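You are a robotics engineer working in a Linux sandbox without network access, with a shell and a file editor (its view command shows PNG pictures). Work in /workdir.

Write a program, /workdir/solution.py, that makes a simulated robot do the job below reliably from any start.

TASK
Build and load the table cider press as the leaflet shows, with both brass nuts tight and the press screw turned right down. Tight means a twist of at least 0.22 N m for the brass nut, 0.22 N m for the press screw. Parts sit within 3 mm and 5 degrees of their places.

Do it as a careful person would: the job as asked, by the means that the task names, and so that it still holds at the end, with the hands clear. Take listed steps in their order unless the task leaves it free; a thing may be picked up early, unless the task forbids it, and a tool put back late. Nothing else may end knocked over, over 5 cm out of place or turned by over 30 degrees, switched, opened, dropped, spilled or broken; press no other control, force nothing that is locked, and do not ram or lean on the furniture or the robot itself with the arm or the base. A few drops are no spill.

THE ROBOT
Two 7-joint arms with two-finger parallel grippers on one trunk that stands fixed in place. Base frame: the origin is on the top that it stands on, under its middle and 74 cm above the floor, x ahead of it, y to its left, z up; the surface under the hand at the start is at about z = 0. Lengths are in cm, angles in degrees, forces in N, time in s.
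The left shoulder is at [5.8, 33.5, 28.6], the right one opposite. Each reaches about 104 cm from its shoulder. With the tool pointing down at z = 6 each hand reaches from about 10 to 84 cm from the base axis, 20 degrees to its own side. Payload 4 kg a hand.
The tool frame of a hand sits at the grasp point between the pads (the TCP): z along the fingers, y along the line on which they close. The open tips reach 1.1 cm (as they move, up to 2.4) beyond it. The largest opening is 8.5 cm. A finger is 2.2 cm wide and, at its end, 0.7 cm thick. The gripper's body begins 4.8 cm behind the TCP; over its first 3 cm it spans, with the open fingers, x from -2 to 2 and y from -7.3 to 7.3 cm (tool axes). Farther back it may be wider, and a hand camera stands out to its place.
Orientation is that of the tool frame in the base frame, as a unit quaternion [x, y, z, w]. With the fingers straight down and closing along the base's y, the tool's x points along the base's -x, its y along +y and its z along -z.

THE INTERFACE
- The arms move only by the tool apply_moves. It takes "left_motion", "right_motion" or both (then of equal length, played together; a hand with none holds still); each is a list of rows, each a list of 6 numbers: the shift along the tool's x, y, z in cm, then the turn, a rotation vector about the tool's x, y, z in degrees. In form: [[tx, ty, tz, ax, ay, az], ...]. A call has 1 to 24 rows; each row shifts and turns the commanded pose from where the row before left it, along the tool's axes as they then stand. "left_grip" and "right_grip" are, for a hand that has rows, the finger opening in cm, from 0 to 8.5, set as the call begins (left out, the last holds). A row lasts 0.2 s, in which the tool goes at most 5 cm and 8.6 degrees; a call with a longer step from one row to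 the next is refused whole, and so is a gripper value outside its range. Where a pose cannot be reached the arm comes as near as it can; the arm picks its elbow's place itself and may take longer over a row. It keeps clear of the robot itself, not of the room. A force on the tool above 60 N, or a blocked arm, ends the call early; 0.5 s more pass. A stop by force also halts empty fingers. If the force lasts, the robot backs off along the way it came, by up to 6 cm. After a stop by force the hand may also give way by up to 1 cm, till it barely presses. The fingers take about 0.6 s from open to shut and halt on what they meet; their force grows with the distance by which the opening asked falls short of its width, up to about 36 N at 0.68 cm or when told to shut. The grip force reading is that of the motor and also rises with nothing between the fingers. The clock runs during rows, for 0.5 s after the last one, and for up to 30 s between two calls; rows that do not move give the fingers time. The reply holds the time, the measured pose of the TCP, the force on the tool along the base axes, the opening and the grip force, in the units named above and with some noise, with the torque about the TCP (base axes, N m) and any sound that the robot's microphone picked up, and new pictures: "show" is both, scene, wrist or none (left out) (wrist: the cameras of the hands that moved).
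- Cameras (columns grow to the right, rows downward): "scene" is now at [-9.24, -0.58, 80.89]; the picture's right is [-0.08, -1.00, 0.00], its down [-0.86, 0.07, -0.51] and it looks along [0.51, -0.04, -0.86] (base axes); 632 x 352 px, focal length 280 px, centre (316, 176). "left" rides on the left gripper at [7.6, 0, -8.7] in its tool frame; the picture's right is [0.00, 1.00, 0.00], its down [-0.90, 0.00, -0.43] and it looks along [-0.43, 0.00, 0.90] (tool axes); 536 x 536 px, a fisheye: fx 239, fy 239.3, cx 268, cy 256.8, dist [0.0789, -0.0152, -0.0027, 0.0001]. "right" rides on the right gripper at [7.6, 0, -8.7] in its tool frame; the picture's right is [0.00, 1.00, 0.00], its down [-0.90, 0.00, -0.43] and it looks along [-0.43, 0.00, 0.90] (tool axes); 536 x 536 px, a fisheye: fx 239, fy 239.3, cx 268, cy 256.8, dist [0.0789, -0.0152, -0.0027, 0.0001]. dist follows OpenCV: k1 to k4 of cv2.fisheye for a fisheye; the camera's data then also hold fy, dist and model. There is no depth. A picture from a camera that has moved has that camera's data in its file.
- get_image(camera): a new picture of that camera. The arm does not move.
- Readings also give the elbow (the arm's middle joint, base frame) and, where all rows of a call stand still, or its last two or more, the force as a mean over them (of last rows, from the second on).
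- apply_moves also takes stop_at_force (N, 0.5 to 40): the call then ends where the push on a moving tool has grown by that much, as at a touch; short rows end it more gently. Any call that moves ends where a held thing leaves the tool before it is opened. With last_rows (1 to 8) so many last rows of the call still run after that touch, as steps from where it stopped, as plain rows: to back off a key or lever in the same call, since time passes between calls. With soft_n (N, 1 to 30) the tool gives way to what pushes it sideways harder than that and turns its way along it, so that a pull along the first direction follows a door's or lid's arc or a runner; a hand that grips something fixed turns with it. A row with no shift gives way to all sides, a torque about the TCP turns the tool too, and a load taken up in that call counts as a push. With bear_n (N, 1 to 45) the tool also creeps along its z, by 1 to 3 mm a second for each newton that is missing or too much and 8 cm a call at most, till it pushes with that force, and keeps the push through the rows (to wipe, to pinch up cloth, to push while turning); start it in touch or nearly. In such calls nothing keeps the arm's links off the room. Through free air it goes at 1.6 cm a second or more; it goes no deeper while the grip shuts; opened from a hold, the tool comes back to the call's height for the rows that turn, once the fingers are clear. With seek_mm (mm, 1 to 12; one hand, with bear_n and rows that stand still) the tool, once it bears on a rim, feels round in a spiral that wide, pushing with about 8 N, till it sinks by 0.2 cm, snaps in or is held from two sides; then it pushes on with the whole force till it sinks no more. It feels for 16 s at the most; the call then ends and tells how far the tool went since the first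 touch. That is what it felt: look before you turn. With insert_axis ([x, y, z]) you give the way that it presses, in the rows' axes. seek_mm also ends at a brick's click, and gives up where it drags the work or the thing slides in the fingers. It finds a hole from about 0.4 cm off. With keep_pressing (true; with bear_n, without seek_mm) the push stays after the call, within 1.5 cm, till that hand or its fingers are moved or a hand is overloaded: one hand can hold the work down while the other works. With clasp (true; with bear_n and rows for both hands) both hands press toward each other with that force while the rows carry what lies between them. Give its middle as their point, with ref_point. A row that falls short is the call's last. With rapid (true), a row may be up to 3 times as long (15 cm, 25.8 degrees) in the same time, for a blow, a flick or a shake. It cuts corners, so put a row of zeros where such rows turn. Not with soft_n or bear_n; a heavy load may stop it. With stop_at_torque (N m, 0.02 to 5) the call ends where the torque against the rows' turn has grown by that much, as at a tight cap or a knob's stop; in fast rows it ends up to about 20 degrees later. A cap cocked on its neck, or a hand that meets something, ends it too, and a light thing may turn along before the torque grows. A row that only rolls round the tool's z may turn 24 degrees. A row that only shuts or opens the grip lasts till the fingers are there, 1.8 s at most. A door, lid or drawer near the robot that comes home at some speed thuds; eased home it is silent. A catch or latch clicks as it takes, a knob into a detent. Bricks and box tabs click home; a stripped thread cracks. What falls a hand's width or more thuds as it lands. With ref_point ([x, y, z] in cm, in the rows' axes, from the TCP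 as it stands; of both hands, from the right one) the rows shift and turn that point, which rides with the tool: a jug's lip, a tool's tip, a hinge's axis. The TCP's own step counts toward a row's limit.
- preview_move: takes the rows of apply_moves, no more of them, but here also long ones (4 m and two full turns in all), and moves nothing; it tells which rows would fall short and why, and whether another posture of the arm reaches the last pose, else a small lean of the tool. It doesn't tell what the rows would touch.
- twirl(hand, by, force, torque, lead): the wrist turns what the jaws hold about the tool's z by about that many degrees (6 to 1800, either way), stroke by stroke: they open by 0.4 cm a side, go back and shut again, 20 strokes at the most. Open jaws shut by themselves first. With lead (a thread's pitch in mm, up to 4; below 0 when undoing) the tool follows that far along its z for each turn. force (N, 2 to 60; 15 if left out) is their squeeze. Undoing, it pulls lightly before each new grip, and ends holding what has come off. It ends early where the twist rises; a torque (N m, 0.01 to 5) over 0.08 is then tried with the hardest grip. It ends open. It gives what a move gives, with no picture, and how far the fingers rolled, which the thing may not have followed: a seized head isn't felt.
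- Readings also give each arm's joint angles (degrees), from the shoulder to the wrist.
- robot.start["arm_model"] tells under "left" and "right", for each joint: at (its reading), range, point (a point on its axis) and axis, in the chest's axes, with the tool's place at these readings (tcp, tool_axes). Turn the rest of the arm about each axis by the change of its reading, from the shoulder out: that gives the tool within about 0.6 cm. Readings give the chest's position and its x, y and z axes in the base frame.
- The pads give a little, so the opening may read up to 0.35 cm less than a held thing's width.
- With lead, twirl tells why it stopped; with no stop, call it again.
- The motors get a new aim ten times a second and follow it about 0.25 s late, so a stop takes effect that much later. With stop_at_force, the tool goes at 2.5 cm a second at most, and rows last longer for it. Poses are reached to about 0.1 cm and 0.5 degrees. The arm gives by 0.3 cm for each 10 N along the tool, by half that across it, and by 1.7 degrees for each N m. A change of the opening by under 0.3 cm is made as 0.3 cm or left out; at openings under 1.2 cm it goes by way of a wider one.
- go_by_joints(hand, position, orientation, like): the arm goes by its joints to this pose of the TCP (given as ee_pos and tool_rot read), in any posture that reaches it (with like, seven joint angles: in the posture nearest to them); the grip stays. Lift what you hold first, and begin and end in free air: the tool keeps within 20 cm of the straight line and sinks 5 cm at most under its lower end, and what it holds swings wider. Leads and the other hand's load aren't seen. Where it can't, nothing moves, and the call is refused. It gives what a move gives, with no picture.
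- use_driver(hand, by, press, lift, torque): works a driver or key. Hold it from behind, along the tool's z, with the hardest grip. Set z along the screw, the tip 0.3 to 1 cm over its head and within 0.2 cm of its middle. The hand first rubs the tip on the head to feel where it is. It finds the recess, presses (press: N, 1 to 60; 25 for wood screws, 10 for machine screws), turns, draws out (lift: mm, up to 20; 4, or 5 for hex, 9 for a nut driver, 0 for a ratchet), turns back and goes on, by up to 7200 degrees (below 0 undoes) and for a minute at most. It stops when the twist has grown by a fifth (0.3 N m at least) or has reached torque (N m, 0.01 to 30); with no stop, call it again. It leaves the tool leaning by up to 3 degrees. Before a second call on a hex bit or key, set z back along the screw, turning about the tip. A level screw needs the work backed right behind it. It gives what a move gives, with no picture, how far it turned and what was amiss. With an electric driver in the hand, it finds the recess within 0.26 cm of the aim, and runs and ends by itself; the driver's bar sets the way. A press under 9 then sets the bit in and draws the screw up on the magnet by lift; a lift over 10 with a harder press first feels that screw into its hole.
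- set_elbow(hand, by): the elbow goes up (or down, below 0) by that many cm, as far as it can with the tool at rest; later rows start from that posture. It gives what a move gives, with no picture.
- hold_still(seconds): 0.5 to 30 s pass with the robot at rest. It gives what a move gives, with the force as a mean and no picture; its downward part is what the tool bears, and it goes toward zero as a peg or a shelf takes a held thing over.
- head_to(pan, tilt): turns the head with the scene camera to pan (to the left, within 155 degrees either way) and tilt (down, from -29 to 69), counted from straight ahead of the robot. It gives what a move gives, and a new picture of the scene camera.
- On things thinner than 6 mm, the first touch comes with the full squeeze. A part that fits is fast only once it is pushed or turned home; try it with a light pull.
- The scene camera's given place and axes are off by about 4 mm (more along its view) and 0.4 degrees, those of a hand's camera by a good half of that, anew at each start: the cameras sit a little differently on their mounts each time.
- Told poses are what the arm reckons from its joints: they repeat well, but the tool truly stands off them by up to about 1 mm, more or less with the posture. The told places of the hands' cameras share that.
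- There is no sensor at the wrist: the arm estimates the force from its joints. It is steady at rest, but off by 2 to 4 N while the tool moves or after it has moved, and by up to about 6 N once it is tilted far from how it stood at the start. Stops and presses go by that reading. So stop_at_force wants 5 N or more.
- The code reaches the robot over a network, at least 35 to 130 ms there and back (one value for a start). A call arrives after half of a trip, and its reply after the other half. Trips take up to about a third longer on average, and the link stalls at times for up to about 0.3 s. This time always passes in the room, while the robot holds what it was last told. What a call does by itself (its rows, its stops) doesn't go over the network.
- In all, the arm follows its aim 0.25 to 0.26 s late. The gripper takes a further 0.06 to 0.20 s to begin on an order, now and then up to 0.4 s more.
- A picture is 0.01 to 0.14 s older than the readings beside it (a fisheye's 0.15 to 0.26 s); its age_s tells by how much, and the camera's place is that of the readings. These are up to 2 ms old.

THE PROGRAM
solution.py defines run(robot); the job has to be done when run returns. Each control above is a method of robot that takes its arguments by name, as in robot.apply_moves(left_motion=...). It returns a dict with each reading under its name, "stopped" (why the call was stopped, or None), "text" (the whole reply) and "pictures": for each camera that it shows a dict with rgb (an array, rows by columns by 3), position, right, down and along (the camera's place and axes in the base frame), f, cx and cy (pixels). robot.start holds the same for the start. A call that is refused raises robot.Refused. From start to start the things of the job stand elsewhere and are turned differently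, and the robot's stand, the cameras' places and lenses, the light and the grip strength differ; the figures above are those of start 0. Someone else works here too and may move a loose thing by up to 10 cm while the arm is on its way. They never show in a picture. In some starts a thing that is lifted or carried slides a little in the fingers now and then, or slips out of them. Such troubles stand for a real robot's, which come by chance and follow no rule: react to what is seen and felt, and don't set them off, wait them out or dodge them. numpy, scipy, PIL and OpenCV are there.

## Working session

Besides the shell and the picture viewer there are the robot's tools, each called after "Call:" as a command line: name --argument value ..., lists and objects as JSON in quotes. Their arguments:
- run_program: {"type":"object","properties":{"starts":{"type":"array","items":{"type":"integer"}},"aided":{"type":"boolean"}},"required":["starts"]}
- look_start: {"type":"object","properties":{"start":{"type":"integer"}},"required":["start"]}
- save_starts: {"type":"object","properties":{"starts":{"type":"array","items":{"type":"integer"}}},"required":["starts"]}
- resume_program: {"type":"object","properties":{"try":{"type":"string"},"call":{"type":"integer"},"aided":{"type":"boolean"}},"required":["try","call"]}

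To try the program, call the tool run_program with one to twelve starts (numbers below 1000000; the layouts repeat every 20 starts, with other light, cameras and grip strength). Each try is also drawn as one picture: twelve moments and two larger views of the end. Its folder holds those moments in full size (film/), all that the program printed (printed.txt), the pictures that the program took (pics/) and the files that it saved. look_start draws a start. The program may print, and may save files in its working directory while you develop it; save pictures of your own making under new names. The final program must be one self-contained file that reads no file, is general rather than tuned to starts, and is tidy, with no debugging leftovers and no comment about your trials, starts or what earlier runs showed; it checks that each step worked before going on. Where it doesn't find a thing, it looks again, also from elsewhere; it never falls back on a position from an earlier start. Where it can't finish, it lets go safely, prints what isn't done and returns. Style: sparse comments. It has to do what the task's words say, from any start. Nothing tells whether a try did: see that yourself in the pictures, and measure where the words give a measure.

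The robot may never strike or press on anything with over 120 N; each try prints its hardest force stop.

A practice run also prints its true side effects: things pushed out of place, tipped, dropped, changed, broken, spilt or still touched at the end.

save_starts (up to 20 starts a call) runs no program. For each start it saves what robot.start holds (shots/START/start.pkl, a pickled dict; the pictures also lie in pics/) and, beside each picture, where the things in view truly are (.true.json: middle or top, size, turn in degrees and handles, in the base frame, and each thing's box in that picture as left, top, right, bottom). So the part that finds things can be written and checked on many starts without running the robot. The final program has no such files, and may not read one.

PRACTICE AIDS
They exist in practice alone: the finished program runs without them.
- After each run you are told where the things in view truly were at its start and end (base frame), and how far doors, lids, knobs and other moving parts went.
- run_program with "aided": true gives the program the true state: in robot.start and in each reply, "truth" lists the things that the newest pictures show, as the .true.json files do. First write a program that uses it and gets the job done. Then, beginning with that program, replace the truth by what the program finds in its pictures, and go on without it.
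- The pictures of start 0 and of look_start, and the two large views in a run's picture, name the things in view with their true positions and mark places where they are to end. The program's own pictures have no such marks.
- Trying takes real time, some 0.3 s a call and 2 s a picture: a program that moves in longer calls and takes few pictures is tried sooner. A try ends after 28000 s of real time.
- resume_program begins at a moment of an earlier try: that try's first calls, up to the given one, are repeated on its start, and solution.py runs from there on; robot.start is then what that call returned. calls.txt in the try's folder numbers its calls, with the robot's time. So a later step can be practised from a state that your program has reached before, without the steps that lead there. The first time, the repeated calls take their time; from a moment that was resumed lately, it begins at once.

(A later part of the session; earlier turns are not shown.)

```bash
cd /workdir; cat src/70_job*; cat debug.py; cat rp.py
```

```text
# ---------------------------------------------------------------- the job

CLOSE = (6, 4, 3, 2, 1.5, 1)


class Job:
    def __init__(self, robot):
        self.robot, self.arms = robot, [Arm(robot, side) for side in ('right', 'left')]
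        self.world = World([arm.shoulder for arm in self.arms])
        self.planner = Planner(self.world, self.arms)
        self.arm, self.stood, self.unsure, self.tight = self.arms[1], None, [], []

    def build(self):
        self.insist(self.survey)
        for step in STEPS:
            while self.planner.seats(step):
                self.insist(self.bring, step)
            for thing in self.world.seated(step.shape) * (step.shape in THREADS):
                self.insist(self.tighten, thing)

    def insist(self, action, *what):
        for tries_left in range(9, -1, -1):
            try:
                self.recover()
                return action(*what)
            except (Trouble, self.robot.Refused) as trouble:
                if not tries_left:
                    raise
                print('Trying again:', trouble)
                if getattr(trouble, 'place', None) is not None:
                    self.unsure.append(trouble.place)

    def recover(self):
        """Frees the hand and looks at the places where something went wrong."""
        arm = self.arm
        if arm.load and not arm.holding:
            self.world.things.remove(arm.load)
            arm.load = None
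        if arm.load:
            held = Grasp(arm.load, arm.load.local, arm.width)
            plan = self.planner.best([held], self.planner.spots(arm.load, self.stood), [arm], arm)
            if not plan:
                raise Trouble(f'no room to set the {arm.load.shape.name} down')
            self.place(plan.seat)
        while self.unsure:
            place = self.unsure[0] * FLAT
            views = self.look_over(place + 9 * heading(np.arange(4) * 90 + self.arm.roll), 31)
            self.world.review(views, (place[:2], 22))
            self.unsure = [other for other in self.unsure if length(other * FLAT - place) > 8]

    def finish(self):
        arm = self.arm
        try:
            self.unsure = []
            self.insist(self.use, None)
        except (Trouble, self.robot.Refused):
            arm.load = None
            arm.feel(moved(arm.T, -UP * (at(arm.T)[2] - 3)), 0.3)
            arm.grip(arm.opening + 2)
            arm.line(raised(arm.T, 15))
        for step in STEPS:
            parts = self.world.seated(step.shape)
            if len(parts) < step.shape.count:
                print(f'Not done: {step.shape.name}, {len(parts)} of {step.shape.count} in place')
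            elif step.shape in THREADS and any(part not in self.tight for part in parts):
                print(f'Not done: {step.shape.name} not tight')

    # ------------------------------------------------------------ getting about

    def use(self, arm):
        for other in sorted(self.arms, key=lambda other: other is not self.arm):
            if other is not arm and other.off(other.park) > 5:
                self.arm = other
                self.travel(other.park)
        self.arm = arm or self.arm

    def travel(self, goal, opening=None):
        arm = self.arm
        path = self.planner.route(arm, goal, max(opening or 0, arm.opening))
        if arm.follow(path, 3.3 if arm.load else 4.5, opening):
            raise Trouble('the hand met something on its way', at(arm.T))
        arm.mind_elbow()
        if arm.off(goal) > 0.8 and (arm.line(goal, 2) or arm.off(goal) > 0.8):
            self.planner.failed.append(goal)
            raise Trouble('the hand falls short of a pose')

    def look_from(self, goal, opening=None):
        self.travel(goal, opening)
        return self.arm.look()

    def look_over(self, places, height):
        views, arms = [], sorted(self.arms, key=lambda arm: arm is not self.arm)
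        costs = np.array([[self.planner.outlook(arm, place, height)[1] for arm in arms] for place in places]) + [0, 1]
        for i, arm in enumerate(arms):
            own = list(places[(costs.argmin(1) == i) & np.isfinite(costs[:, i])])
            while own:
                self.use(arm)
                own.sort(key=lambda place: -length(place - at(arm.T)))
                views.append(self.look_from(self.planner.outlook(arm, own.pop(), height)[0]))
        return views

    # ------------------------------------------------------------ finding things

    def survey(self):
        world = self.world
        world.things = [thing for thing in world.things if thing.shape in (TABLE, MAST, COLUMN)]
        first = [View(picture) for picture in self.robot.start['pictures'].values()]
        if self.arm.reading is self.robot.start:
            world.find(BASE, first, WORKSPACE)
        if not world.all(BASE):
            world.find(BASE, self.look_over(mesh((30, 48, 66), (-24, 0, 24), [0]), 40), WORKSPACE)
        if not world.all(BASE):
            raise Trouble('the press base is not to be seen')
        *others, base = sorted(world.all(BASE), key=trust)
        world.things = world.without(*others)
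        views = [view for arm in self.arms for view in self.calibrate(arm, base)]
        world.find_mat(views + first, WORKSPACE)
        places = np.vstack([mesh((-38, -21, 21, 38), (-9, 9), [0]), mesh((-10, 10), [21], [0])])
        views += self.look_over(carry(world.all(MAT)[0].T, places), 38)
        world.find_mat(views, WORKSPACE)
        world.fence_leaflet(views, WORKSPACE)
        for shape in RING, HOOP, BAG, PLATE, BEAM, RACK, STAVE, HOLDER, NUT, WASHER, SCREW:
            world.find(shape, views, WORKSPACE)
        self.planner.unseen = []

    def calibrate(self, arm, base):
        """Views of the base from three sides tell how the hand's camera sits on its mount."""
        self.use(arm)
        rolls = np.array([120, 0, -120]) * (1 if arm.roll > 0 else -1)
        views = [self.look_from(arm.upright(at(base.T) * FLAT + 30 * UP, roll) @ pose((-2, 0, 0))) for roll in rolls]
        search(base, views, [], [1.2, 1.2, 0, 0, 0, 4], tries=300)
        fit(base, views, [], [1, 1, 0, 0, 0, 3], reaches=(5, 5, 4, 3, 2, 1.5, 1), calibrate=True)
        base.trust = proof(base, views, []) or 0
        if base.trust < SURE:
            raise Trouble('the press base is not where it seemed to be')
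        return views

    def seek(self, shape):
        """Looks for missing parts over all of the mat and round it, from other places each time."""
        shift = np.random.default_rng(round(self.arm.reading['time'])).uniform(-6, 6, 3) * FLAT
        places = mesh(range(-45, 46, 18), (-18, 0, 18), [0]) + shift
        self.world.review(self.look_over(carry(self.world.all(MAT)[0].T, places), 30), WORKSPACE)
        if not self.world.loose(shape):
            raise Trouble(f'a {shape.name} is not to be found')

    def confirm(self, thing, views):
        """Makes sure of the pose of a thing that is to be taken, and of what stands close to it."""
        world, place = self.world, thing.middle
        score = world.refit(thing, views, CLOSE) or 0
        if score < SURE or thing.trust < SURE or not thing.flat:
            other = Thing(thing.shape, thing.T, trust=0)
            world.things.remove(thing)
            if world.locate(other, views, askew=True) > score + 0.03:
                thing.T, thing.flat, score = other.T, other.flat, other.trust
            world.things.append(thing)
        if score < LIKELY:
            world.things.remove(thing)
            raise Trouble(f'the {thing.shape.name} is not where it was', place)
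        thing.trust = max(thing.trust, score)
        for other in [other for shape in (STAVE, BAG, SCREW) for other in world.loose(shape) if other is not thing]:
            if other.trust >= SURE and length(other.middle - place) < 14:
                score = world.refit(other, views)
                if score is not None and score < 0.15:
                    world.things.remove(other)
                    raise Trouble(f'a {other.shape.name} has moved', other.middle)

    # ------------------------------------------------------------ moving parts

    def bring(self, step):
        for _ in range(3):
            if not self.world.loose(step.shape):
                self.seek(step.shape)
            plan = self.planner.fetch(step, self.world.loose(step.shape), self.arms, self.arm)
            if not plan:
                self.seek(step.shape)
                raise Trouble(f'no way to take the {step.shape.name}')
            seat = self.pick(step, plan)
            self.place(seat)
            if seat.on:
                return
        raise Trouble(f'the {step.shape.name} cannot be held in a way that fits')

    def pick(self, step, plan):
        """Takes the part, and tells which seat the grasp is meant for."""
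        arm, thing, planner, views = plan.arm, plan.grasp.thing, self.planner, []
        self.use(arm)
        above = planner.peek(arm, plan.grasp.tool())
        if above is not None:
            views.append(self.look_from(above))
            self.confirm(thing, views)
            plan = planner.fetch(step, [thing], [arm], arm)
            if not plan:
                raise Trouble(f'the {thing.shape.name} is hard to get at', thing.middle)
        grasp = plan.grasp
        opening = planner.jaws(grasp, thing.T, planner.obstacles(arm, thing))[1]
        views.append(self.look_from(raised(grasp.tool(), HOVER), opening))
        self.confirm(thing, views)
        goal = grasp.tool()
        planner.failed.append(goal)
        if np.isinf(planner.jaws(grasp, raised(thing.T, 0.1), planner.obstacles(arm, thing))[0]):
            raise Trouble(f'no room for the fingers at the {thing.shape.name}')
        if arm.feel(raised(goal, 1.2), 0.5):
            arm.feel(goal, 0.3)
        if arm.off(goal) > 0.35:
            raise Trouble(f'the fingers do not get down to the {thing.shape.name}', thing.middle)
        error = inverse(arm.T) @ goal
        arm.grip(0)
        if abs(arm.opening - grasp.width) > 0.45:
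            arm.grip(opening)
            self.world.ghosts += [(thing.shape, thing.middle)] * (thing.trust < SURE)
            self.world.things.remove(thing)
            raise Trouble(f'the jaws miss the {thing.shape.name}', thing.middle)
        planner.failed.pop()
        self.stood, arm.load, arm.width = thing.T, thing, grasp.width
        thing.on, thing.trust, thing.flat = arm, 1, False
        thing.local = pose(at(error) * [1, 0, 1], turn_of(error) * [0, 1, 0]) @ grasp.hold
        arm.line(raised(arm.T, 4.5), 1.5)
        return plan.seat

    def sight(self, seat):
        """Finds, in one picture, how the part sits in the fingers and where its seat is."""
        arm, world = self.arm, self.world
        view, load = arm.look(), arm.load
        others, pivot = world.without(load), arm.T @ pose((finger_tip(arm.width) - 0.8) * UP)
        spread = [0.2, 0.05, 0.04, 1.5, 4, 1]
        fit(load, [view], others, spread, pivot, CLOSE[1:])
        score = proof(load, [view], others) or 0
        for slide in ([0.1, 0.05, 1.2, 1, 3, 1], [0.8, 0.05, 1.2, 4, 15, 2]) * bool(score < SURE):
            slid = Thing(load.shape, load.T)
            search(slid, [view], others, slide, pivot)
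            fit(slid, [view], others, spread, pivot)
            better = proof(slid, [view], others) or 0
            if better > score + 0.08:
                load.T, score = slid.T, better
        if seat.on:
            before, others = seat.on.T, world.without(seat.on)
            fit(seat.on, [view], others, [0.15, 0.15, 0, 0, 0, 1], reaches=CLOSE[1:])
            found = proof(seat.on, [view], others)
            if found is not None and found < 0.2:
                seat.on.T = before
                raise Trouble('the press is not where it was', seat.middle)

    def place(self, seat):
        arm, thing = self.arm, self.arm.load

        def goal(rise):
            return raised(seat.T @ inverse(thing.local), rise)

        def height():
            return (thing.middle - seat.middle)[2]

        self.travel(goal(seat.above))
        for attempt in range(4):
            self.sight(seat)
            held = Grasp(thing, thing.local, arm.width)
            cost, opening, drop = self.planner.jaws(held, seat.T, self.planner.obstacles(arm), seat.drop)
            if np.isinf(cost + arm.effort(goal(0))[0]):
                raise Trouble(f'the {thing.shape.name} has shifted in the fingers')
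            if attempt == 0:
                arm.line(goal(height()), 2)
                if arm.feel(goal(seat.entry + 1), 0.5):
                    self.sight(seat)
            for rise in seat.entry + np.array([0.6, 0.3]):
                if height() > rise + 0.1:
                    arm.feel(goal(rise), 0.3)
            arm.feel(goal(drop or -0.15), 0.25)
            if attempt and seat.entry and height() > drop + 0.3:
                arm.send([STILL] * 4, bear_n=8, seek_mm=5, insert_axis=(-arm.T[2, :3]).tolist())
                arm.feel(raised(arm.T, (drop or -0.15) - height()), 0.25)
            if height() < drop + 0.3 or not seat.entry or attempt and height() < 0.6 * seat.entry:
                return self.release(seat, opening)
            if height() > seat.entry - 0.3:
                thing.T = raised(thing.T, seat.entry - height())
            arm.line(raised(arm.T, seat.entry + 0.9 - height()), 1)
        raise Trouble(f'the {thing.shape.name} does not go in', seat.middle)

    def release(self, seat, opening):
        """Lets go, and checks that the part has stayed at its seat."""
        arm, thing, world = self.arm, self.arm.load, self.world
        arm.load = None
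        thing.attach(seat.on)
        thing.T, thing.flat = seat.T, True
        arm.grip(opening)
        arm.line(raised(arm.T, HOVER), 2)
        views, others = [arm.look()], world.without(thing)
        for second in False, True:
            if second:
                views += self.look_over(thing.middle * FLAT + 7 * heading(np.array([45, 225])), at(seat.T)[2] + 24)
            seen = Thing(thing.shape, seat.T)
            fit(seen, views, others, [0.15, 0.15, 0.15 if second else 0.02, 1.5, 1.5, 3], seat.T, CLOSE[1:])
            miss = inverse(seat.T) @ seen.T
            if (proof(seen, views, others) or 0) > LIKELY and length(at(miss)) < 0.25 and lean(miss) < 4:
                thing.T = seen.T if thing.shape is STAVE else turned(moved(seat.T, (seen.middle - seat.middle) * FLAT),
                                                                     turn_of(seen.T @ inverse(seat.T)) * UP)
                return
        world.things.remove(thing)
        thing.attach(None)
        if world.locate(thing, views, askew=True) > LIKELY:
            world.things.append(thing)
        raise Trouble(f'the {thing.shape.name} is not in its place', None if thing in world.things else seat.middle)

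    # ------------------------------------------------------------ threads

    def tighten(self, thing):
        lead, least = THREADS[thing.shape]
        point, _, width, bite, _ = thing.shape.grips[0]

        def over(arm, roll, rise):
            return arm.upright(at(thing.T) + (point[2] + finger_tip(width) - bite + rise) * UP, roll)

        def measure(rolls):
            views = [self.look_from(over(arm, roll, 4), width + 1.8) for roll in rolls]
            others = self.world.without(thing)
            search(thing, views, others, [0.1, 0.1, 1, 0, 0, 30], thing.T, 400)
            fit(thing, views, others, [0.1, 0.1, 0.2, 0.3, 0.3, 10], thing.T)
            if (proof(thing, views, others) or 0) < LIKELY:
                raise Trouble(f'the {thing.shape.name} is not to be seen', thing.middle)

        arm = min(self.arms, key=lambda arm: arm.effort(over(arm, 0, 0), HOVER)[0] + (arm is not self.arm))
        self.use(arm)
        measure((70, -110))
        start, goal = at(thing.T)[2], over(arm, -120, 0)
        goal = turned(goal, UP * wrap(bearing(axis(thing.T, 0)) - bearing(axis(goal, 0)), 60))
        arm.line(raised(goal, 2.5), 2)
        if not (arm.feel(raised(goal, 1), 0.4) and arm.feel(goal, 0.25)):
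            raise Trouble(f'the fingers do not get down to the {thing.shape.name}')
        try:
            for stroke in range(2):
                arm.grip(0)
                arm.send([STILL] * 4, bear_n=6)
                arm.send([[0, 0, 0, 0, 0, 12]] * 20, bear_n=6)
                arm.grip(width + 1.8)
                arm.send([[0, 0, 0, 0, 0, -24]] * 10)
                goal = raised(goal, -lead / 15)
                arm.line(goal, 0.3)
            for _ in range(8):
                arm.call('twirl', hand=arm.side, by=720, lead=lead, torque=TORQUE)
                if arm.reading['stopped'] or 'rolled: 720' not in arm.reading['text']:
                    break
        finally:
            arm.grip(width + 1.8)
            arm.line(raised(arm.T, 4), 2)
        measure((90, -90))
        if start - at(thing.T)[2] < least:
            raise Trouble(f'the {thing.shape.name} has not gone down')
        self.tight.append(thing)


def run(robot):
    job = Job(robot)
    try:
        job.build()
    except (Trouble, robot.Refused) as trouble:
        print('Stopping:', trouble)
    job.finish()


# ======== dev only
import pickle, time, os, traceback
np.set_printoptions(precision=2, suppress=True, linewidth=220)
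NAMES = {s.name: s for s in FIXTURES + PARTS + (MAT,)}
OBST = dict(table=TABLE, mast=MAST, column=COLUMN, stick=STICK)
class Dev: n = 0; t = 0; job = None; truth = None; pics = 0
def log(*a):
    with open('log.txt', 'a') as f: print(f'[{Dev.n} {Dev.t:.0f}]', *[round(float(x), 2) if isinstance(x, (float, np.floating)) else x for x in a], file=f)
def state(job):
    W = job.world; L = []
    for t in W.things:
        n = t.shape.name if isinstance(t.shape, Shape) else ([k for k, v in OBST.items() if v is t.shape] or [t.shape.bulk])[0]
        L.append((n, t.local, t.flat, t.trust, None if not t.on else t.on.side if isinstance(t.on, Arm) else W.things.index(t.on) if t.on in W.things else None))
    return dict(things=L, mounts=[a.mount.copy() for a in job.arms], arm=job.arm.side, width=job.arm.width, stood=job.stood, tight=[W.things.index(t) for t in job.tight])
def unstate(job, S):
    W = job.world; W.things = []
    for n, T, fl, tr, on in S['things']:
        if isinstance(n, str): sh = NAMES.get(n) or OBST[n]
        else: sh = Obstacle([Block(.1, .1, -1, 0)]); sh.bulk = n
        W.things.append(Thing(sh, T, fl, tr))
    A = {a.side: a for a in job.arms}
    for t, row in zip(W.things, S['things']):
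        if isinstance(row[4], str): t.on = A[row[4]]; t.on.load = t; t.on.width = S['width']
        elif row[4] is not None: t.on = W.things[row[4]]
    for a, m in zip(job.arms, S['mounts']): a.mount[:] = m
    job.arm = A[S['arm']]; job.stood = S['stood']; job.tight = [W.things[i] for i in S['tight']]; job.planner.unseen = []
def true_near(thing):
    tr = Dev.truth
    if not tr: return ''
    if isinstance(tr, dict): tr = tr.get('things') or [t for v in tr.values() for t in (v['things'] if isinstance(v, dict) else v)]
    c = [t for t in tr if thing.shape.name.split()[-1] in t['name']]
    if not c: return ''
    t = min(c, key=lambda t: length(thing.middle - t['centre']))
    return f"err {(thing.middle - t['centre']).round(2)} lean {float(lean(thing.T)):.1f}/{t.get('tilt')}"
class Spy:
    def __init__(s, r): s.r = r; s.start = r.start; s.Refused = r.Refused
    def __getattr__(s, name):
        def f(**k):
            out = getattr(s.r, name)(**k); Dev.n += 1; Dev.t = out.get('time', Dev.t)
            side = k.get('hand') or ('left' if 'left_motion' in k else 'right')
            if out.get('pictures'): Dev.truth = out.get('truth'); Dev.pics += 1
            extra = [x for x in out['text'].split('\n') if x and not x.startswith(('left_', 'right_', 'time', 'chest', 'head', 'hardest', 'stops so', 'stopped')) and 'joints allow' not in x and 'picture' not in x and 'age_s' not in x]
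            if out['stopped'] or extra or name != 'apply_moves' or 'bear_n' in k:
                log('   call', name, {a: b for a, b in k.items() if 'motion' not in a and a not in ('hand', 'insert_axis')}, np.array(out[side + '_ee_pos']), 'F', out[side + '_ft_force'], 'T', out[side + '_ft_torque'], 'o', out[side + '_opening'], 'j7', out[side + '_joint angles'][6], (out['stopped'] or '')[:(70 if name == 'apply_moves' else 300)], [e[:200] for e in extra])
            return out
        return f
def wrap_method(cls, name, before=None, after=None):
    old = getattr(cls, name)
    def new(self, *a, **k):
        b = before(self, *a, **k) if before else None
        r = old(self, *a, **k)
        if after: after(self, r, b, *a, **k)
        return r
    setattr(cls, name, new)
_proof = proof
def proof(thing, views, others, new=False):
    r = _proof(thing, views, others, new); Dev.proofs.append((thing.shape.name[-5:], None if r is None else round(float(r), 2))); return r
Dev.proofs = []
def clear(*a, **k): Dev.proofs = []
def checkpoint(job, *a):
    pickle.dump(state(job), open(f'state{Dev.n}.pkl', 'wb'))
def vec(T): return np.r_[at(T), turn_of(T)]
wrap_method(Job, 'bring', lambda j, step: (checkpoint(j), log('BRING', step.shape.name)))
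wrap_method(Job, 'tighten', lambda j, t: (checkpoint(j), clear(), log('TIGHTEN', t.shape.name, vec(t.T))), lambda j, r, b, t: log('tight', vec(t.T), Dev.proofs))
wrap_method(Job, 'survey', None, lambda j, r, b: log('SURVEY', [a.mount for a in j.arms], 'missing', [s.name for s in j.world.missing(FIXTURES + PARTS)], *[f'\n      {t.shape.name} {t.middle.round(1)} {t.trust:.2f} {"" if t.flat else round(float(lean(t.T)))}' for t in j.world.things if isinstance(t.shape, Shape)]))
wrap_method(World, 'review', None, lambda w, r, b, views, region: log('REVIEW', region, 'missing', [s.name for s in w.missing(FIXTURES + PARTS)], *[f'{t.shape.name} {t.middle.round(1)} {t.trust:.2f} {"" if t.flat else round(float(lean(t.T)))};' for t in w.things if isinstance(t.shape, Shape) and not t.on and t.shape in PARTS]))
wrap_method(Planner, 'fetch', None, lambda p, r, b, *a: log(' plan', *([] if not r else [r.arm.side, r.cost, r.grasp.thing.middle, 'w', r.grasp.width, 'tilt', 180 - lean(r.grasp.tool()), 180 - lean(r.grasp.tool(r.seat.T)), 'to', r.seat.middle, '' if r.seat.on else 'SPOT'])))
wrap_method(Job, 'confirm', lambda j, t, v: (clear(), t.middle)[1], lambda j, r, b, t, v: log(' confirm', t.middle - b, Dev.proofs, true_near(t)))
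wrap_method(Job, 'pick', None, lambda j, r, b, *a: (log(' picked', j.arm.opening), checkpoint(j)))
wrap_method(Job, 'sight', lambda j, s: (clear(), j.arm.load.local, s.T)[1:], lambda j, r, b, s: log(' sight hold', vec(j.arm.load.local @ inverse(b[0]))[3:], at(j.arm.load.local) - at(b[0]), 'seat', at(s.T) - at(b[1]), Dev.proofs, true_near(j.arm.load)))
wrap_method(Job, 'release', lambda j, s, o: (clear(), log(' release at', j.arm.load.middle - s.middle, 'F', j.arm.reading[j.arm.side + '_ft_force']), j.arm.load)[2], lambda j, r, b, s, o: log(' seated', b.middle - s.middle, Dev.proofs, true_near(b)))
_print = print
def print(*a, **k):
    if 'file' in k: return _print(*a, **k)
    log('PRINT', *a, Dev.proofs[-6:]); _print(*a)
def run(robot):
    job = Dev.job = Job(Spy(robot)); t0 = time.time()
    if RESUME:
        unstate(job, pickle.load(open(RESUME, 'rb'))); job.survey = lambda: None; Dev.n = int(RESUME.split('state')[-1][:-4])
    try:
        if 'experiment' in globals(): return experiment(job)
        job.build()
    except (Trouble, robot.Refused) as trouble:
        print('Stopping:', trouble)
    except Exception:
        print(traceback.format_exc()); return
    job.finish(); checkpoint(job); log('END real', time.time() - t0, 'pics', Dev.pics)
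# offline replay helpers for dev runs
from dev import *
import json
from PIL import Image
RESUME=''
_d=open('/workdir/debug.py').read(); exec(_d[:_d.index('def true_near')].replace("def log(","def _log("))
_S=survey(20)[0]['start']
class _R: start=_S; Refused=Exception
def camtool(p):
    u,_,v=np.linalg.svd(np.column_stack([p[k] for k in ('right','down','along')])); T=np.eye(4); T[:3,:3]=u@v; T[:3,3]=p['position']; return T
_a=Arm(_R,'left'); CAM=inverse(_a.T)@camtool(_S['pictures']['left'])
def pics(run):
    out=[]
    for f in sorted(glob.glob(f'/workdir/runs/{run}/pics/*.json')):
        if 'true' in f or 'scene' in f: continue
        p=json.load(open(f)); p['file']=f[:-5]; p['side']=f[:-5].split('_')[-1]; p['n']=int(os.path.basename(f).split('_')[0]); p['tool']=camtool(p)@inverse(CAM); out.append(p)
    return sorted(out,key=lambda p:p['n'])
def setup(run,n):
    job=Job(_R); unstate(job,load(f'/workdir/runs/{run}/state{n}.pkl')); return job
def view_of(job,p,opening):
    a=[x for x in job.arms if x.side==p['side']][0]; r=dict(a.reading); r[a.side+'_ee_pos']=at(p['tool']); r[a.side+'_tool_rot']=Rotation.from_matrix(p['tool'][:3,:3]).as_quat(); r[a.side+'_opening']=opening; a.reading=r
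    q=dict(p); q['rgb']=np.array(Image.open(p['file']+'.png').convert('RGB'))
    for k in ('position','right','down','along'): q[k]=np.array(q[k])
    return View(q,a.mount,p['tool'],opening)
```

```bash
cd /workdir; ls runs; ls runs/013_start20 | head -30; grep -n "TIGHTEN" runs/013_start2[02]/log.txt | head; sed -n '/TIGHTEN/,$p' runs/013_start20/log.txt | cut -c1-420 | head -70
```

```text
002_start1
003_start0
004_start0
005_start0
006_start0
007_start0
008_start0
009_start20
009_start24
009_start25
009_start30
010_start21
010_start22
010_start23
010_start26
010_start27
010_start28
010_start29
010_start31
010_start32
010_start33
010_start34
010_start35
011_start0
012_start0
013_start20
013_start21
013_start22
013_start23
calls.txt
film
film.png
log.txt
pics
printed.txt
solution.py
state101.pkl
state110.pkl
state122.pkl
state130.pkl
state142.pkl
state150.pkl
state161.pkl
state169.pkl
state180.pkl
state188.pkl
state199.pkl
state208.pkl
state219.pkl
state227.pkl
state240.pkl
state248.pkl
state260.pkl
state269.pkl
state282.pkl
state290.pkl
state301.pkl
state309.pkl
state318.pkl
runs/013_start20/log.txt:261:[464 843] TIGHTEN brass nut [ 50.55 -16.09  19.9   -0.     0.   -44.57]
runs/013_start20/log.txt:273:[503 1071] TIGHTEN brass nut [ 50.56 -15.66  19.21  -0.    -0.01 -16.2 ]
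runs/013_start20/log.txt:276:[516 1101] TIGHTEN brass nut [ 50.24 -15.52  18.52   0.02  -0.03 -21.37]
runs/013_start20/log.txt:285:[545 1179] TIGHTEN brass nut [ 50.16 -15.2   19.36  -0.04  -0.03  12.61]
runs/013_start20/log.txt:294:[573 1258] TIGHTEN brass nut [ 50.15 -15.2   19.32  -0.03  -0.05   8.25]
runs/013_start20/log.txt:303:[602 1340] TIGHTEN brass nut [ 50.14 -15.23  19.36  -0.04  -0.04   5.13]
runs/013_start20/log.txt:314:[640 1426] TIGHTEN brass nut [ 50.44 -15.2   18.58  -0.04  -0.01  27.95]
runs/013_start20/log.txt:319:[656 1457] TIGHTEN brass nut [ 50.28 -15.2   19.19  -0.02  -0.04  -9.21]
runs/013_start20/log.txt:322:[669 1484] TIGHTEN brass nut [ 50.18 -15.07  19.05  -0.02  -0.05 -34.21]
runs/013_start20/log.txt:325:[682 1512] TIGHTEN brass nut [ 50.11 -15.2   20.08  -0.03  -0.05 -31.89]
[464 843] TIGHTEN brass nut [ 50.55 -16.09  19.9   -0.     0.   -44.57]
[467 852]    call set_elbow {'by': 20} [ 50.56 -16.11  26.49] F [1.3, 1.2, 0.0] T [-0.15, 0.3, -0.12] o 4.76 j7 -107.1  ['right hand out of reach, approached as far as the arm can: row 1']
[475 866]    call apply_moves {'bear_n': 6} [ 50.48 -16.03  22.68] F [1.0, 0.6, 5.6] T [-0.48, 0.38, 0.0] o 2.92 j7 43.7  []
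[476 873]    call apply_moves {'bear_n': 6} [ 50.48 -16.    22.59] F [0.4, 1.5, 4.7] T [-0.37, 0.37, 0.05] o 2.92 j7 -170.9  []
[481 882]    call apply_moves {'bear_n': 6} [ 50.49 -16.03  22.59] F [4.5, 0.0, 7.0] T [-0.29, 0.65, -0.07] o 2.97 j7 8.4  []
[482 889]    call apply_moves {'bear_n': 6} [ 50.18 -15.16  22.5 ] F [-0.6, 11.9, 5.0] T [0.03, 0.95, 0.05] o 2.92 j7 -176.5  []
[486 945]    call twirl {'by': 720, 'lead': 1.25, 'torque': 0.33} [ 50.18 -15.18  22.37] F [2.2, 0.5, -1.2] T [-0.04, 0.34, 0.01] o 4.49 j7 -123.0  ['fingers rolled: 720.0', 'strokes: 5']
[487 1004]    call twirl {'by': 720, 'lead': 1.25, 'torque': 0.33} [ 50.19 -15.18  22.17] F [2.6, 1.5, -1.7] T [-0.24, 0.48, -0.03] o 4.49 j7 -110.5  ['fingers rolled: 720.0', 'strokes: 5']
[488 1045]    call twirl {'by': 720, 'lead': 1.25, 'torque': 0.33} [ 50.24 -15.23  22.15] F [2.7, 1.9, -0.5] T [-0.34, 0.41, 0.04] o 4.49 j7 -23.2 the twist at the wrist rose to the torque asked for ['fingers rolled: 299.0', 'strokes: 4']
[492 1052]    call set_elbow {'by': 20} [ 50.52 -16.03  26.67] F [2.6, 2.2, 0.2] T [-0.42, 0.32, -0.19] o 4.76 j7 -120.2  ['right hand out of reach, approached as far as the arm can: row 1']
[495 1059] PRINT Trying again: the brass nut is not to be seen [('s nut', 0.65), ('s nut', 0.21)]
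[503 1071] REVIEW (array([ 50.39, -15.92]), 22) missing ['screw holder'] press screw [39.3 15.8  5.8] 0.47 ;
[503 1071] TIGHTEN brass nut [ 50.56 -15.66  19.21  -0.    -0.01 -16.2 ]
[508 1087] PRINT Trying again: the brass nut is not to be seen [('s nut', 0.29)]
[516 1101] REVIEW (array([ 50.38, -15.67]), 22) missing ['screw holder'] press screw [39.3 15.8  5.8] 0.47 ;
[516 1101] TIGHTEN brass nut [ 50.24 -15.52  18.52   0.02  -0.03 -21.37]
[525 1118]    call apply_moves {'bear_n': 6} [ 50.19 -15.24  21.97] F [-0.6, 0.4, 6.5] T [-0.45, 0.64, 0.26] o 2.97 j7 75.4  []
[526 1124]    call apply_moves {'bear_n': 6} [ 50.15 -15.24  21.09] F [1.6, 0.6, 7.5] T [-0.47, 0.49, 0.29] o 3.36 j7 -137.2  []
[531 1134]    call apply_moves {'bear_n': 6} [ 50.19 -15.18  21.91] F [0.9, 2.4, 5.4] T [-0.47, 0.14, 0.03] o 3.4 j7 43.5  []
[532 1141]    call apply_moves {'bear_n': 6} [ 50.21 -15.19  21.08] F [0.1, -0.8, 5.6] T [-0.12, 0.32, 0.58] o 3.31 j7 -158.3  []
[536 1159]    call twirl {'by': 720, 'lead': 1.25, 'torque': 0.33} [ 50.23 -15.27  21.86] F [2.5, 1.7, -0.8] T [-0.35, 0.45, -0.08] o 5.04 j7 41.6 the twist at the wrist rose to the torque asked for ['fingers rolled: 0.0', 'strokes: 2']
[541 1170]    call set_elbow {'by': 20} [ 50.2  -15.26  25.97] F [2.3, 0.7, -1.0] T [-0.27, 0.27, 0.17] o 4.76 j7 -138.3  ['right hand out of reach, approached as far as the arm can: row 1']
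[544 1178]    call set_elbow {'by': 20} [ 50.23 -15.32  26.01] F [1.4, 0.6, -0.2] T [-0.34, 0.26, -0.03] o 4.76 j7 36.4  ['right hand out of reach, approached as far as the arm can: row 1']
[545 1179] PRINT Trying again: the brass nut has not gone down [('s nut', 0.61), ('s nut', 0.58)]
[545 1179] TIGHTEN brass nut [ 50.16 -15.2   19.36  -0.04  -0.03  12.61]
[554 1198]    call apply_moves {'bear_n': 6} [ 50.16 -15.23  21.88] F [1.2, 2.3, 4.4] T [-0.63, 0.07, -0.32] o 2.97 j7 39.3  []
[555 1205]    call apply_moves {'bear_n': 6} [ 50.16 -15.21  21.15] F [1.1, 0.9, 6.9] T [-0.37, 0.38, 0.04] o 2.97 j7 -173.9  []
[560 1214]    call apply_moves {'bear_n': 6} [ 50.21 -15.21  21.77] F [-0.1, 0.8, 7.0] T [-0.02, 0.42, 0.22] o 2.97 j7 2.8  []
[561 1221]    call apply_moves {'bear_n': 6} [ 50.31 -15.17  21.15] F [2.7, 1.8, 2.3] T [-0.14, 0.35, -0.29] o 2.99 j7 -176.9  []
[565 1239]    call twirl {'by': 720, 'lead': 1.25, 'torque': 0.33} [ 50.22 -15.07  21.71] F [1.2, 0.6, -0.5] T [-0.22, 0.23, 0.01] o 4.44 j7 5.0 the twist at the wrist rose to the torque asked for ['fingers rolled: 1.0', 'strokes: 2']
[569 1248]    call set_elbow {'by': 20} [ 50.28 -15.23  25.87] F [2.2, 0.3, -0.7] T [-0.09, 0.54, -0.12] o 4.76 j7 -145.6  ['right hand out of reach, approached as far as the arm can: row 1']
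[572 1256]    call set_elbow {'by': 20} [ 50.19 -15.2   25.85] F [1.7, 0.4, -0.7] T [0.04, 0.23, -0.11] o 4.76 j7 35.3  ['right hand out of reach, approached as far as the arm can: row 1']
[573 1258] PRINT Trying again: the brass nut has not gone down [('s nut', 0.62), ('s nut', 0.58)]
[573 1258] TIGHTEN brass nut [ 50.15 -15.2   19.32  -0.03  -0.05   8.25]
[577 1270]    call set_elbow {'by': 20} [ 50.21 -15.25  25.93] F [2.2, 0.8, -0.9] T [-0.16, 0.43, 0.06] o 4.76 j7 58.4  ['right hand out of reach, approached as far as the arm can: row 1']
[583 1278]    call apply_moves {'bear_n': 6} [ 50.15 -15.22  21.96] F [4.5, 0.6, 4.4] T [-0.46, 0.35, -0.28] o 2.97 j7 92.3  []
[584 1285]    call apply_moves {'bear_n': 6} [ 50.09 -15.39  21.12] F [1.7, -2.7, 6.3] T [0.06, 0.92, -0.41] o 2.97 j7 -121.3  []
[589 1295]    call apply_moves {'bear_n': 6} [ 50.14 -15.18  21.93] F [0.1, -2.2, 9.7] T [-0.04, 0.74, -0.45] o 2.97 j7 61.0  []
[590 1302]    call apply_moves {'bear_n': 6} [ 50.15 -15.19  21.13] F [-1.0, 1.4, 6.3] T [-0.34, 0.32, -0.34] o 2.97 j7 -142.3  []
[594 1320]    call twirl {'by': 720, 'lead': 1.25, 'torque': 0.33} [ 50.14 -15.2   21.76] F [2.6, 0.5, 0.1] T [-0.24, 0.5, -0.07] o 4.44 j7 61.6 the twist at the wrist rose to the torque asked for ['fingers rolled: 1.0', 'strokes: 2']
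[601 1339]    call set_elbow {'by': 20} [ 50.18 -15.25  26.03] F [1.6, 2.6, -1.4] T [-0.43, 0.37, -0.22] o 4.76 j7 38.2  ['right hand out of reach, approached as far as the arm can: row 1']
[602 1340] PRINT Trying again: the brass nut has not gone down [('s nut', 0.65), ('s nut', 0.61)]
[602 1340] TIGHTEN brass nut [ 50.14 -15.23  19.36  -0.04  -0.04   5.13]
[611 1360]    call apply_moves {'bear_n': 6} [ 50.14 -15.18  21.95] F [-0.9, -1.8, 6.8] T [-0.03, -0.01, 0.01] o 2.97 j7 88.2  []
[612 1364]    call apply_moves {'bear_n': 6} [ 51.1  -15.49  21.57] F [6.7, 2.0, 0.6] T [-0.26, 0.42, -0.05] o 0.0 j7 -25.4 stopped in row 12 (right hand): the held thing left the tool; the comm []
[617 1376]    call apply_moves {'bear_n': 6} [ 50.14 -15.22  21.15] F [1.4, 0.3, 5.5] T [0.05, 0.56, -0.17] o 0.0 j7 61.6  []
[618 1382]    call apply_moves {'bear_n': 6} [ 50.23 -15.27  21.15] F [1.9, -0.6, 6.5] T [-0.4, 0.63, -0.13] o 0.0 j7 -141.9  []
[622 1392]    call twirl {'by': 720, 'lead': 1.25, 'torque': 0.33} [ 50.15 -15.25  21.69] F [1.8, 3.0, 0.0] T [-0.6, 0.35, -0.23] o 0.0 j7 56.0 the jaws are shut, and hold nothing ['fingers rolled: 0.0', 'strokes: 0']
[627 1403]    call set_elbow {'by': 20} [ 50.15 -15.23  25.96] F [2.7, 1.5, -1.6] T [-0.22, 0.48, -0.11] o 4.76 j7 -143.5  ['right hand out of reach, approached as far as the arm can: row 1']
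[630 1411]    call set_elbow {'by': 20} [ 50.13 -15.22  26.01] F [4.2, 0.9, -1.2] T [-0.08, 0.81, -0.08] o 4.76 j7 35.6  ['right hand out of reach, approached as far as the arm can: row 1']
[631 1412] PRINT Trying again: the brass nut is not to be seen [('s nut', 0.66), ('s nut', 0.02)]
[639 1425]    call set_elbow {'by': 20} [ 61.19 -16.85  22.24] F [-4.8, -1.1, -0.2] T [-0.54, 0.37, 0.3] o 4.83 j7 98.4  ['right hand out of reach, approached as far as the arm can: row 1']
[640 1426] REVIEW (array([ 50.27, -15.33]), 22) missing ['screw holder'] press screw [39.3 15.8  5.8] 0.47 ;
[640 1426] TIGHTEN brass nut [ 50.44 -15.2   18.58  -0.04  -0.01  27.95]
[643 1435]    call set_elbow {'by': 20} [ 50.65 -14.97  25.25] F [2.2, 0.7, -0.7] T [-0.17, 0.31, -0.02] o 4.76 j7 -103.7  ['right hand out of reach, approached as far as the arm can: row 1']
[647 1443] PRINT Trying again: the brass nut is not to be seen [('s nut', 0.03)]
[649 1447]    call set_elbow {'by': 20} [ 61.34 -11.29  22.47] F [1.2, 1.3, 3.5] T [-0.17, 0.42, -0.13] o 4.76 j7 120.2  ['right hand out of reach, approached as far as the arm can: row 1']
[656 1457] REVIEW (array([ 50.29, -15.32]), 22) missing ['screw holder'] press screw [39.3 15.8  5.8] 0.47 ;
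[656 1457] TIGHTEN brass nut [ 50.28 -15.2   19.19  -0.02  -0.04  -9.21]
[661 1472] PRINT Trying again: the brass nut is not to be seen [('s nut', 0.05)]
[669 1484] REVIEW (array([ 50.16, -15.06]), 22) missing ['screw holder'] press screw [39.3 15.8  5.8] 0.47 ;
[669 1484] TIGHTEN brass nut [ 50.18 -15.07  19.05  -0.02  -0.05 -34.21]
[674 1500] PRINT Trying again: the brass nut is not to be seen [('s nut', 0.07)]
[682 1512] REVIEW (array([ 50.19, -15.1 ]), 22) missing ['screw holder'] press screw [39.3 15.8  5.8] 0.47 ;
[682 1512] TIGHTEN brass nut [ 50.11 -15.2   20.08  -0.03  -0.05 -31.89]
[685 1522]    call set_elbow {'by': 20} [ 50.15 -15.28  26.67] F [0.8, 1.5, -1.2] T [-0.26, 0.29, -0.24] o 4.76 j7 -103.4  ['right hand out of reach, approached as far as the arm can: row 1']
[688 1530] PRINT Stopping: the brass nut is not to be seen [('s nut', 0.04)]
[689 1534] PRINT Not done: brass nut not tight [('s nut', 0.04)]
[689 1534] PRINT Not done: press screw, 0 of 1 in place [('s nut', 0.04)]
[689 1534] END real 2941.83 pics 178
```

```bash
cd /workdir; cat mock.py; cat dev.py
```

```text
# ideal robot on a surveyed world: tests planner and job logic
from dev import *
import sys,dev
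class Mock:
    class Refused(Exception): pass
    def __init__(s,start):
        s.start=start; s.r=dict(start); s.t=0; s.job=None; s.calls=0; s.worst=(9,None)
    def apply_moves(s,**k):
        side='left' if 'left_motion' in k else 'right'; a=[x for x in s.job.arms if x.side==side][0]; T=a.T; r=dict(s.r); s.calls+=1
        rows=np.array(k[side+'_motion']); assert 1<=len(rows)<=24; roll=a.roll
        for row in rows:
            assert length(row[:3])<=5 and (length(row[3:])<=8.6 or (abs(row[:5]).max()==0 and abs(row[5])<=24)),row
            T=T@pose(row[:3],row[3:]); s.t+=max(.2,length(row[:3])/2.5 if 'stop_at_force' in k else 0)
            q,room=a.posture(T); roll+=wrap(q[6]-roll)
            if room<-1 or abs(roll)>175: print('   REACH',side,at(T),room,roll)
        s.t+=.6
        r[side+'_ee_pos']=at(T); r[side+'_tool_rot']=Rotation.from_matrix(T[:3,:3]).as_quat(); q[6]=roll; r[side+'_joint angles']=q
        qq=q*a.sense; r[side+'_elbow']=a.shoulder+a.upper*axis(spin(qq[0])@pitch(qq[1]),2)
        if side+'_grip' in k: r[side+'_opening']=k[side+'_grip'] or s.width; s.t+=.5*(len(rows)==1)
        r['stopped']=None; r['time']=s.t; r['text']=''; s.r=r; return r
    def twirl(s,**k): return s.r
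    def set_elbow(s,**k): return s.r
def test(k,verbose):
    W,V,S,T,C=restore(k); W.add_stick(); rb=Mock(S['start']); job=Job(rb); rb.job=job; job.world=job.planner.world=W; job.planner.unseen=[]
    for t in W.things:
        if t.trust<SURE and t.shape is not STAVE: t.trust=.5
    Arm.look=lambda s:s.send([STILL]*2); job.survey=lambda:None; job.confirm=lambda *a:None; job.sight=lambda seat:job.arm.look()
    def release(seat,opening):
        a=job.arm; t=a.load; a.load=None; t.attach(seat.on); t.T=seat.T; t.flat=True; a.grip(opening); a.line(raised(a.T,HOVER),2); a.look()
    job.release=release; job.tighten=lambda t:job.tight.append(t)
    def seek(shape): raise Trouble('seek '+shape.name)
    job.seek=seek; W.review=lambda *a:None
    f=job.planner.fetch; log=[]
    def fetch(step,things,arms,w):
        t=time.time(); p=f(step,things,arms,w); t=time.time()-t
        if p:
            rb.width=p.grasp.width
            if len(arms)==2:
                m=f"{step.shape.name[-5:]} {p.arm.side[0]} c{p.cost:.1f} w{p.grasp.width} tilt {180-lean(p.grasp.tool()):.0f}>{180-lean(p.grasp.tool(p.seat.T)):.0f} {'' if p.seat.on else 'SPOT'} t{t:.1f}"
                if verbose or p.cost>11 or not p.seat.on or t>4: print('  ',m,p.grasp.thing.middle.round())
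        return p
    job.planner.fetch=fetch
    ro=job.planner.route
    def route(arm,goal,op):
        p=ro(arm,goal,op); g=job.planner.obstacles(arm).gaps(p,arm.spheres(op)).min(-1)
        if g.min()<min(g[0],g[-1],1)-.3: print('   route gap',round(g.min(),2),round(g[0],2),round(g[-1],2),at(p[0]).round(),at(goal).round())
        return p
    job.planner.route=route
    t0=time.time(); print(k)
    try: job.build()
    except Trouble as e: print('STOP',e)
    job.finish(); print('   sim',round(rb.t),'cpu',round(time.time()-t0),'calls',rb.calls)
if __name__=='__main__':
    for k in sys.argv[1:]: test(int(k),len(sys.argv)==2)
import glob,pickle,time,os
src=''.join(open(f).read() for f in sorted(glob.glob('/workdir/src/*.py')))
exec(compile(src,'/tmp/src_all.py','exec')); open('/tmp/src_all.py','w').write(src)
from util import load,save,grid
np.set_printoptions(precision=2,suppress=True,linewidth=200)
def survey(k):
    S=load(glob.glob(f'/workdir/runs/0*_start{k}/survey.pkl')[0]); M={'left':np.zeros(6),'right':np.zeros(6)}
    V=[View(v[1],M[v[0]],v[2],v[3]) for v in S['views']]; T=S['start']['truth']
    w=[t for t in T if t['name']=='washer'][0]['centre']
    return S,V,M,T,np.array([w[0]+17.68,w[1]-41.68,1.2])
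def overlay(view,things,k=3,crop=None,mask=False):
    im=view.rgb.copy()
    if mask: im[view.clear==0]+=(0,0,70)
    im=cv2.resize(im.clip(0,255).astype('u1'),None,fx=k,fy=k,interpolation=cv2.INTER_CUBIC); so=Solids(things)
    for t in things:
        if not hasattr(t.shape,'edges') or t.shape is MAT: continue
        for u in view.open_edges(t,so)[1]: cv2.circle(im,(int(round((u[0]+.5)*k-.5)),int(round((u[1]+.5)*k-.5))),1,(0,255,0),-1)
    if crop is not None:
        c=(view.project(np.array(crop[0],float))*k).astype(int); h=crop[1]//2; im=np.pad(im,((2000,2000),(2000,2000),(0,0)))[c[1]-h+2000:c[1]+h+2000,c[0]-h+2000:c[0]+h+2000]
    return im
def restore(k):
    M0,L=pickle.load(open(f'/tmp/w{k}.pkl','rb')); S,V,M,T,C=survey(k)
    for s in M: M[s][:]=M0[s]
    W=World([np.array([5.8,33.5,28.6]),np.array([5.8,-33.5,28.6])]); names={s.name:s for s in FIXTURES+PARTS+(MAT,)}
    for n,Tm,fl,tr in L:
        if isinstance(n,str): t=Thing(names[n],Tm)
        else: o=Obstacle([Block(.1,.1,-1,0)]); o.bulk=n; t=Thing(o,Tm)
        t.flat=fl; t.trust=tr; W.things.append(t)
    return W,V,S,T,C
```

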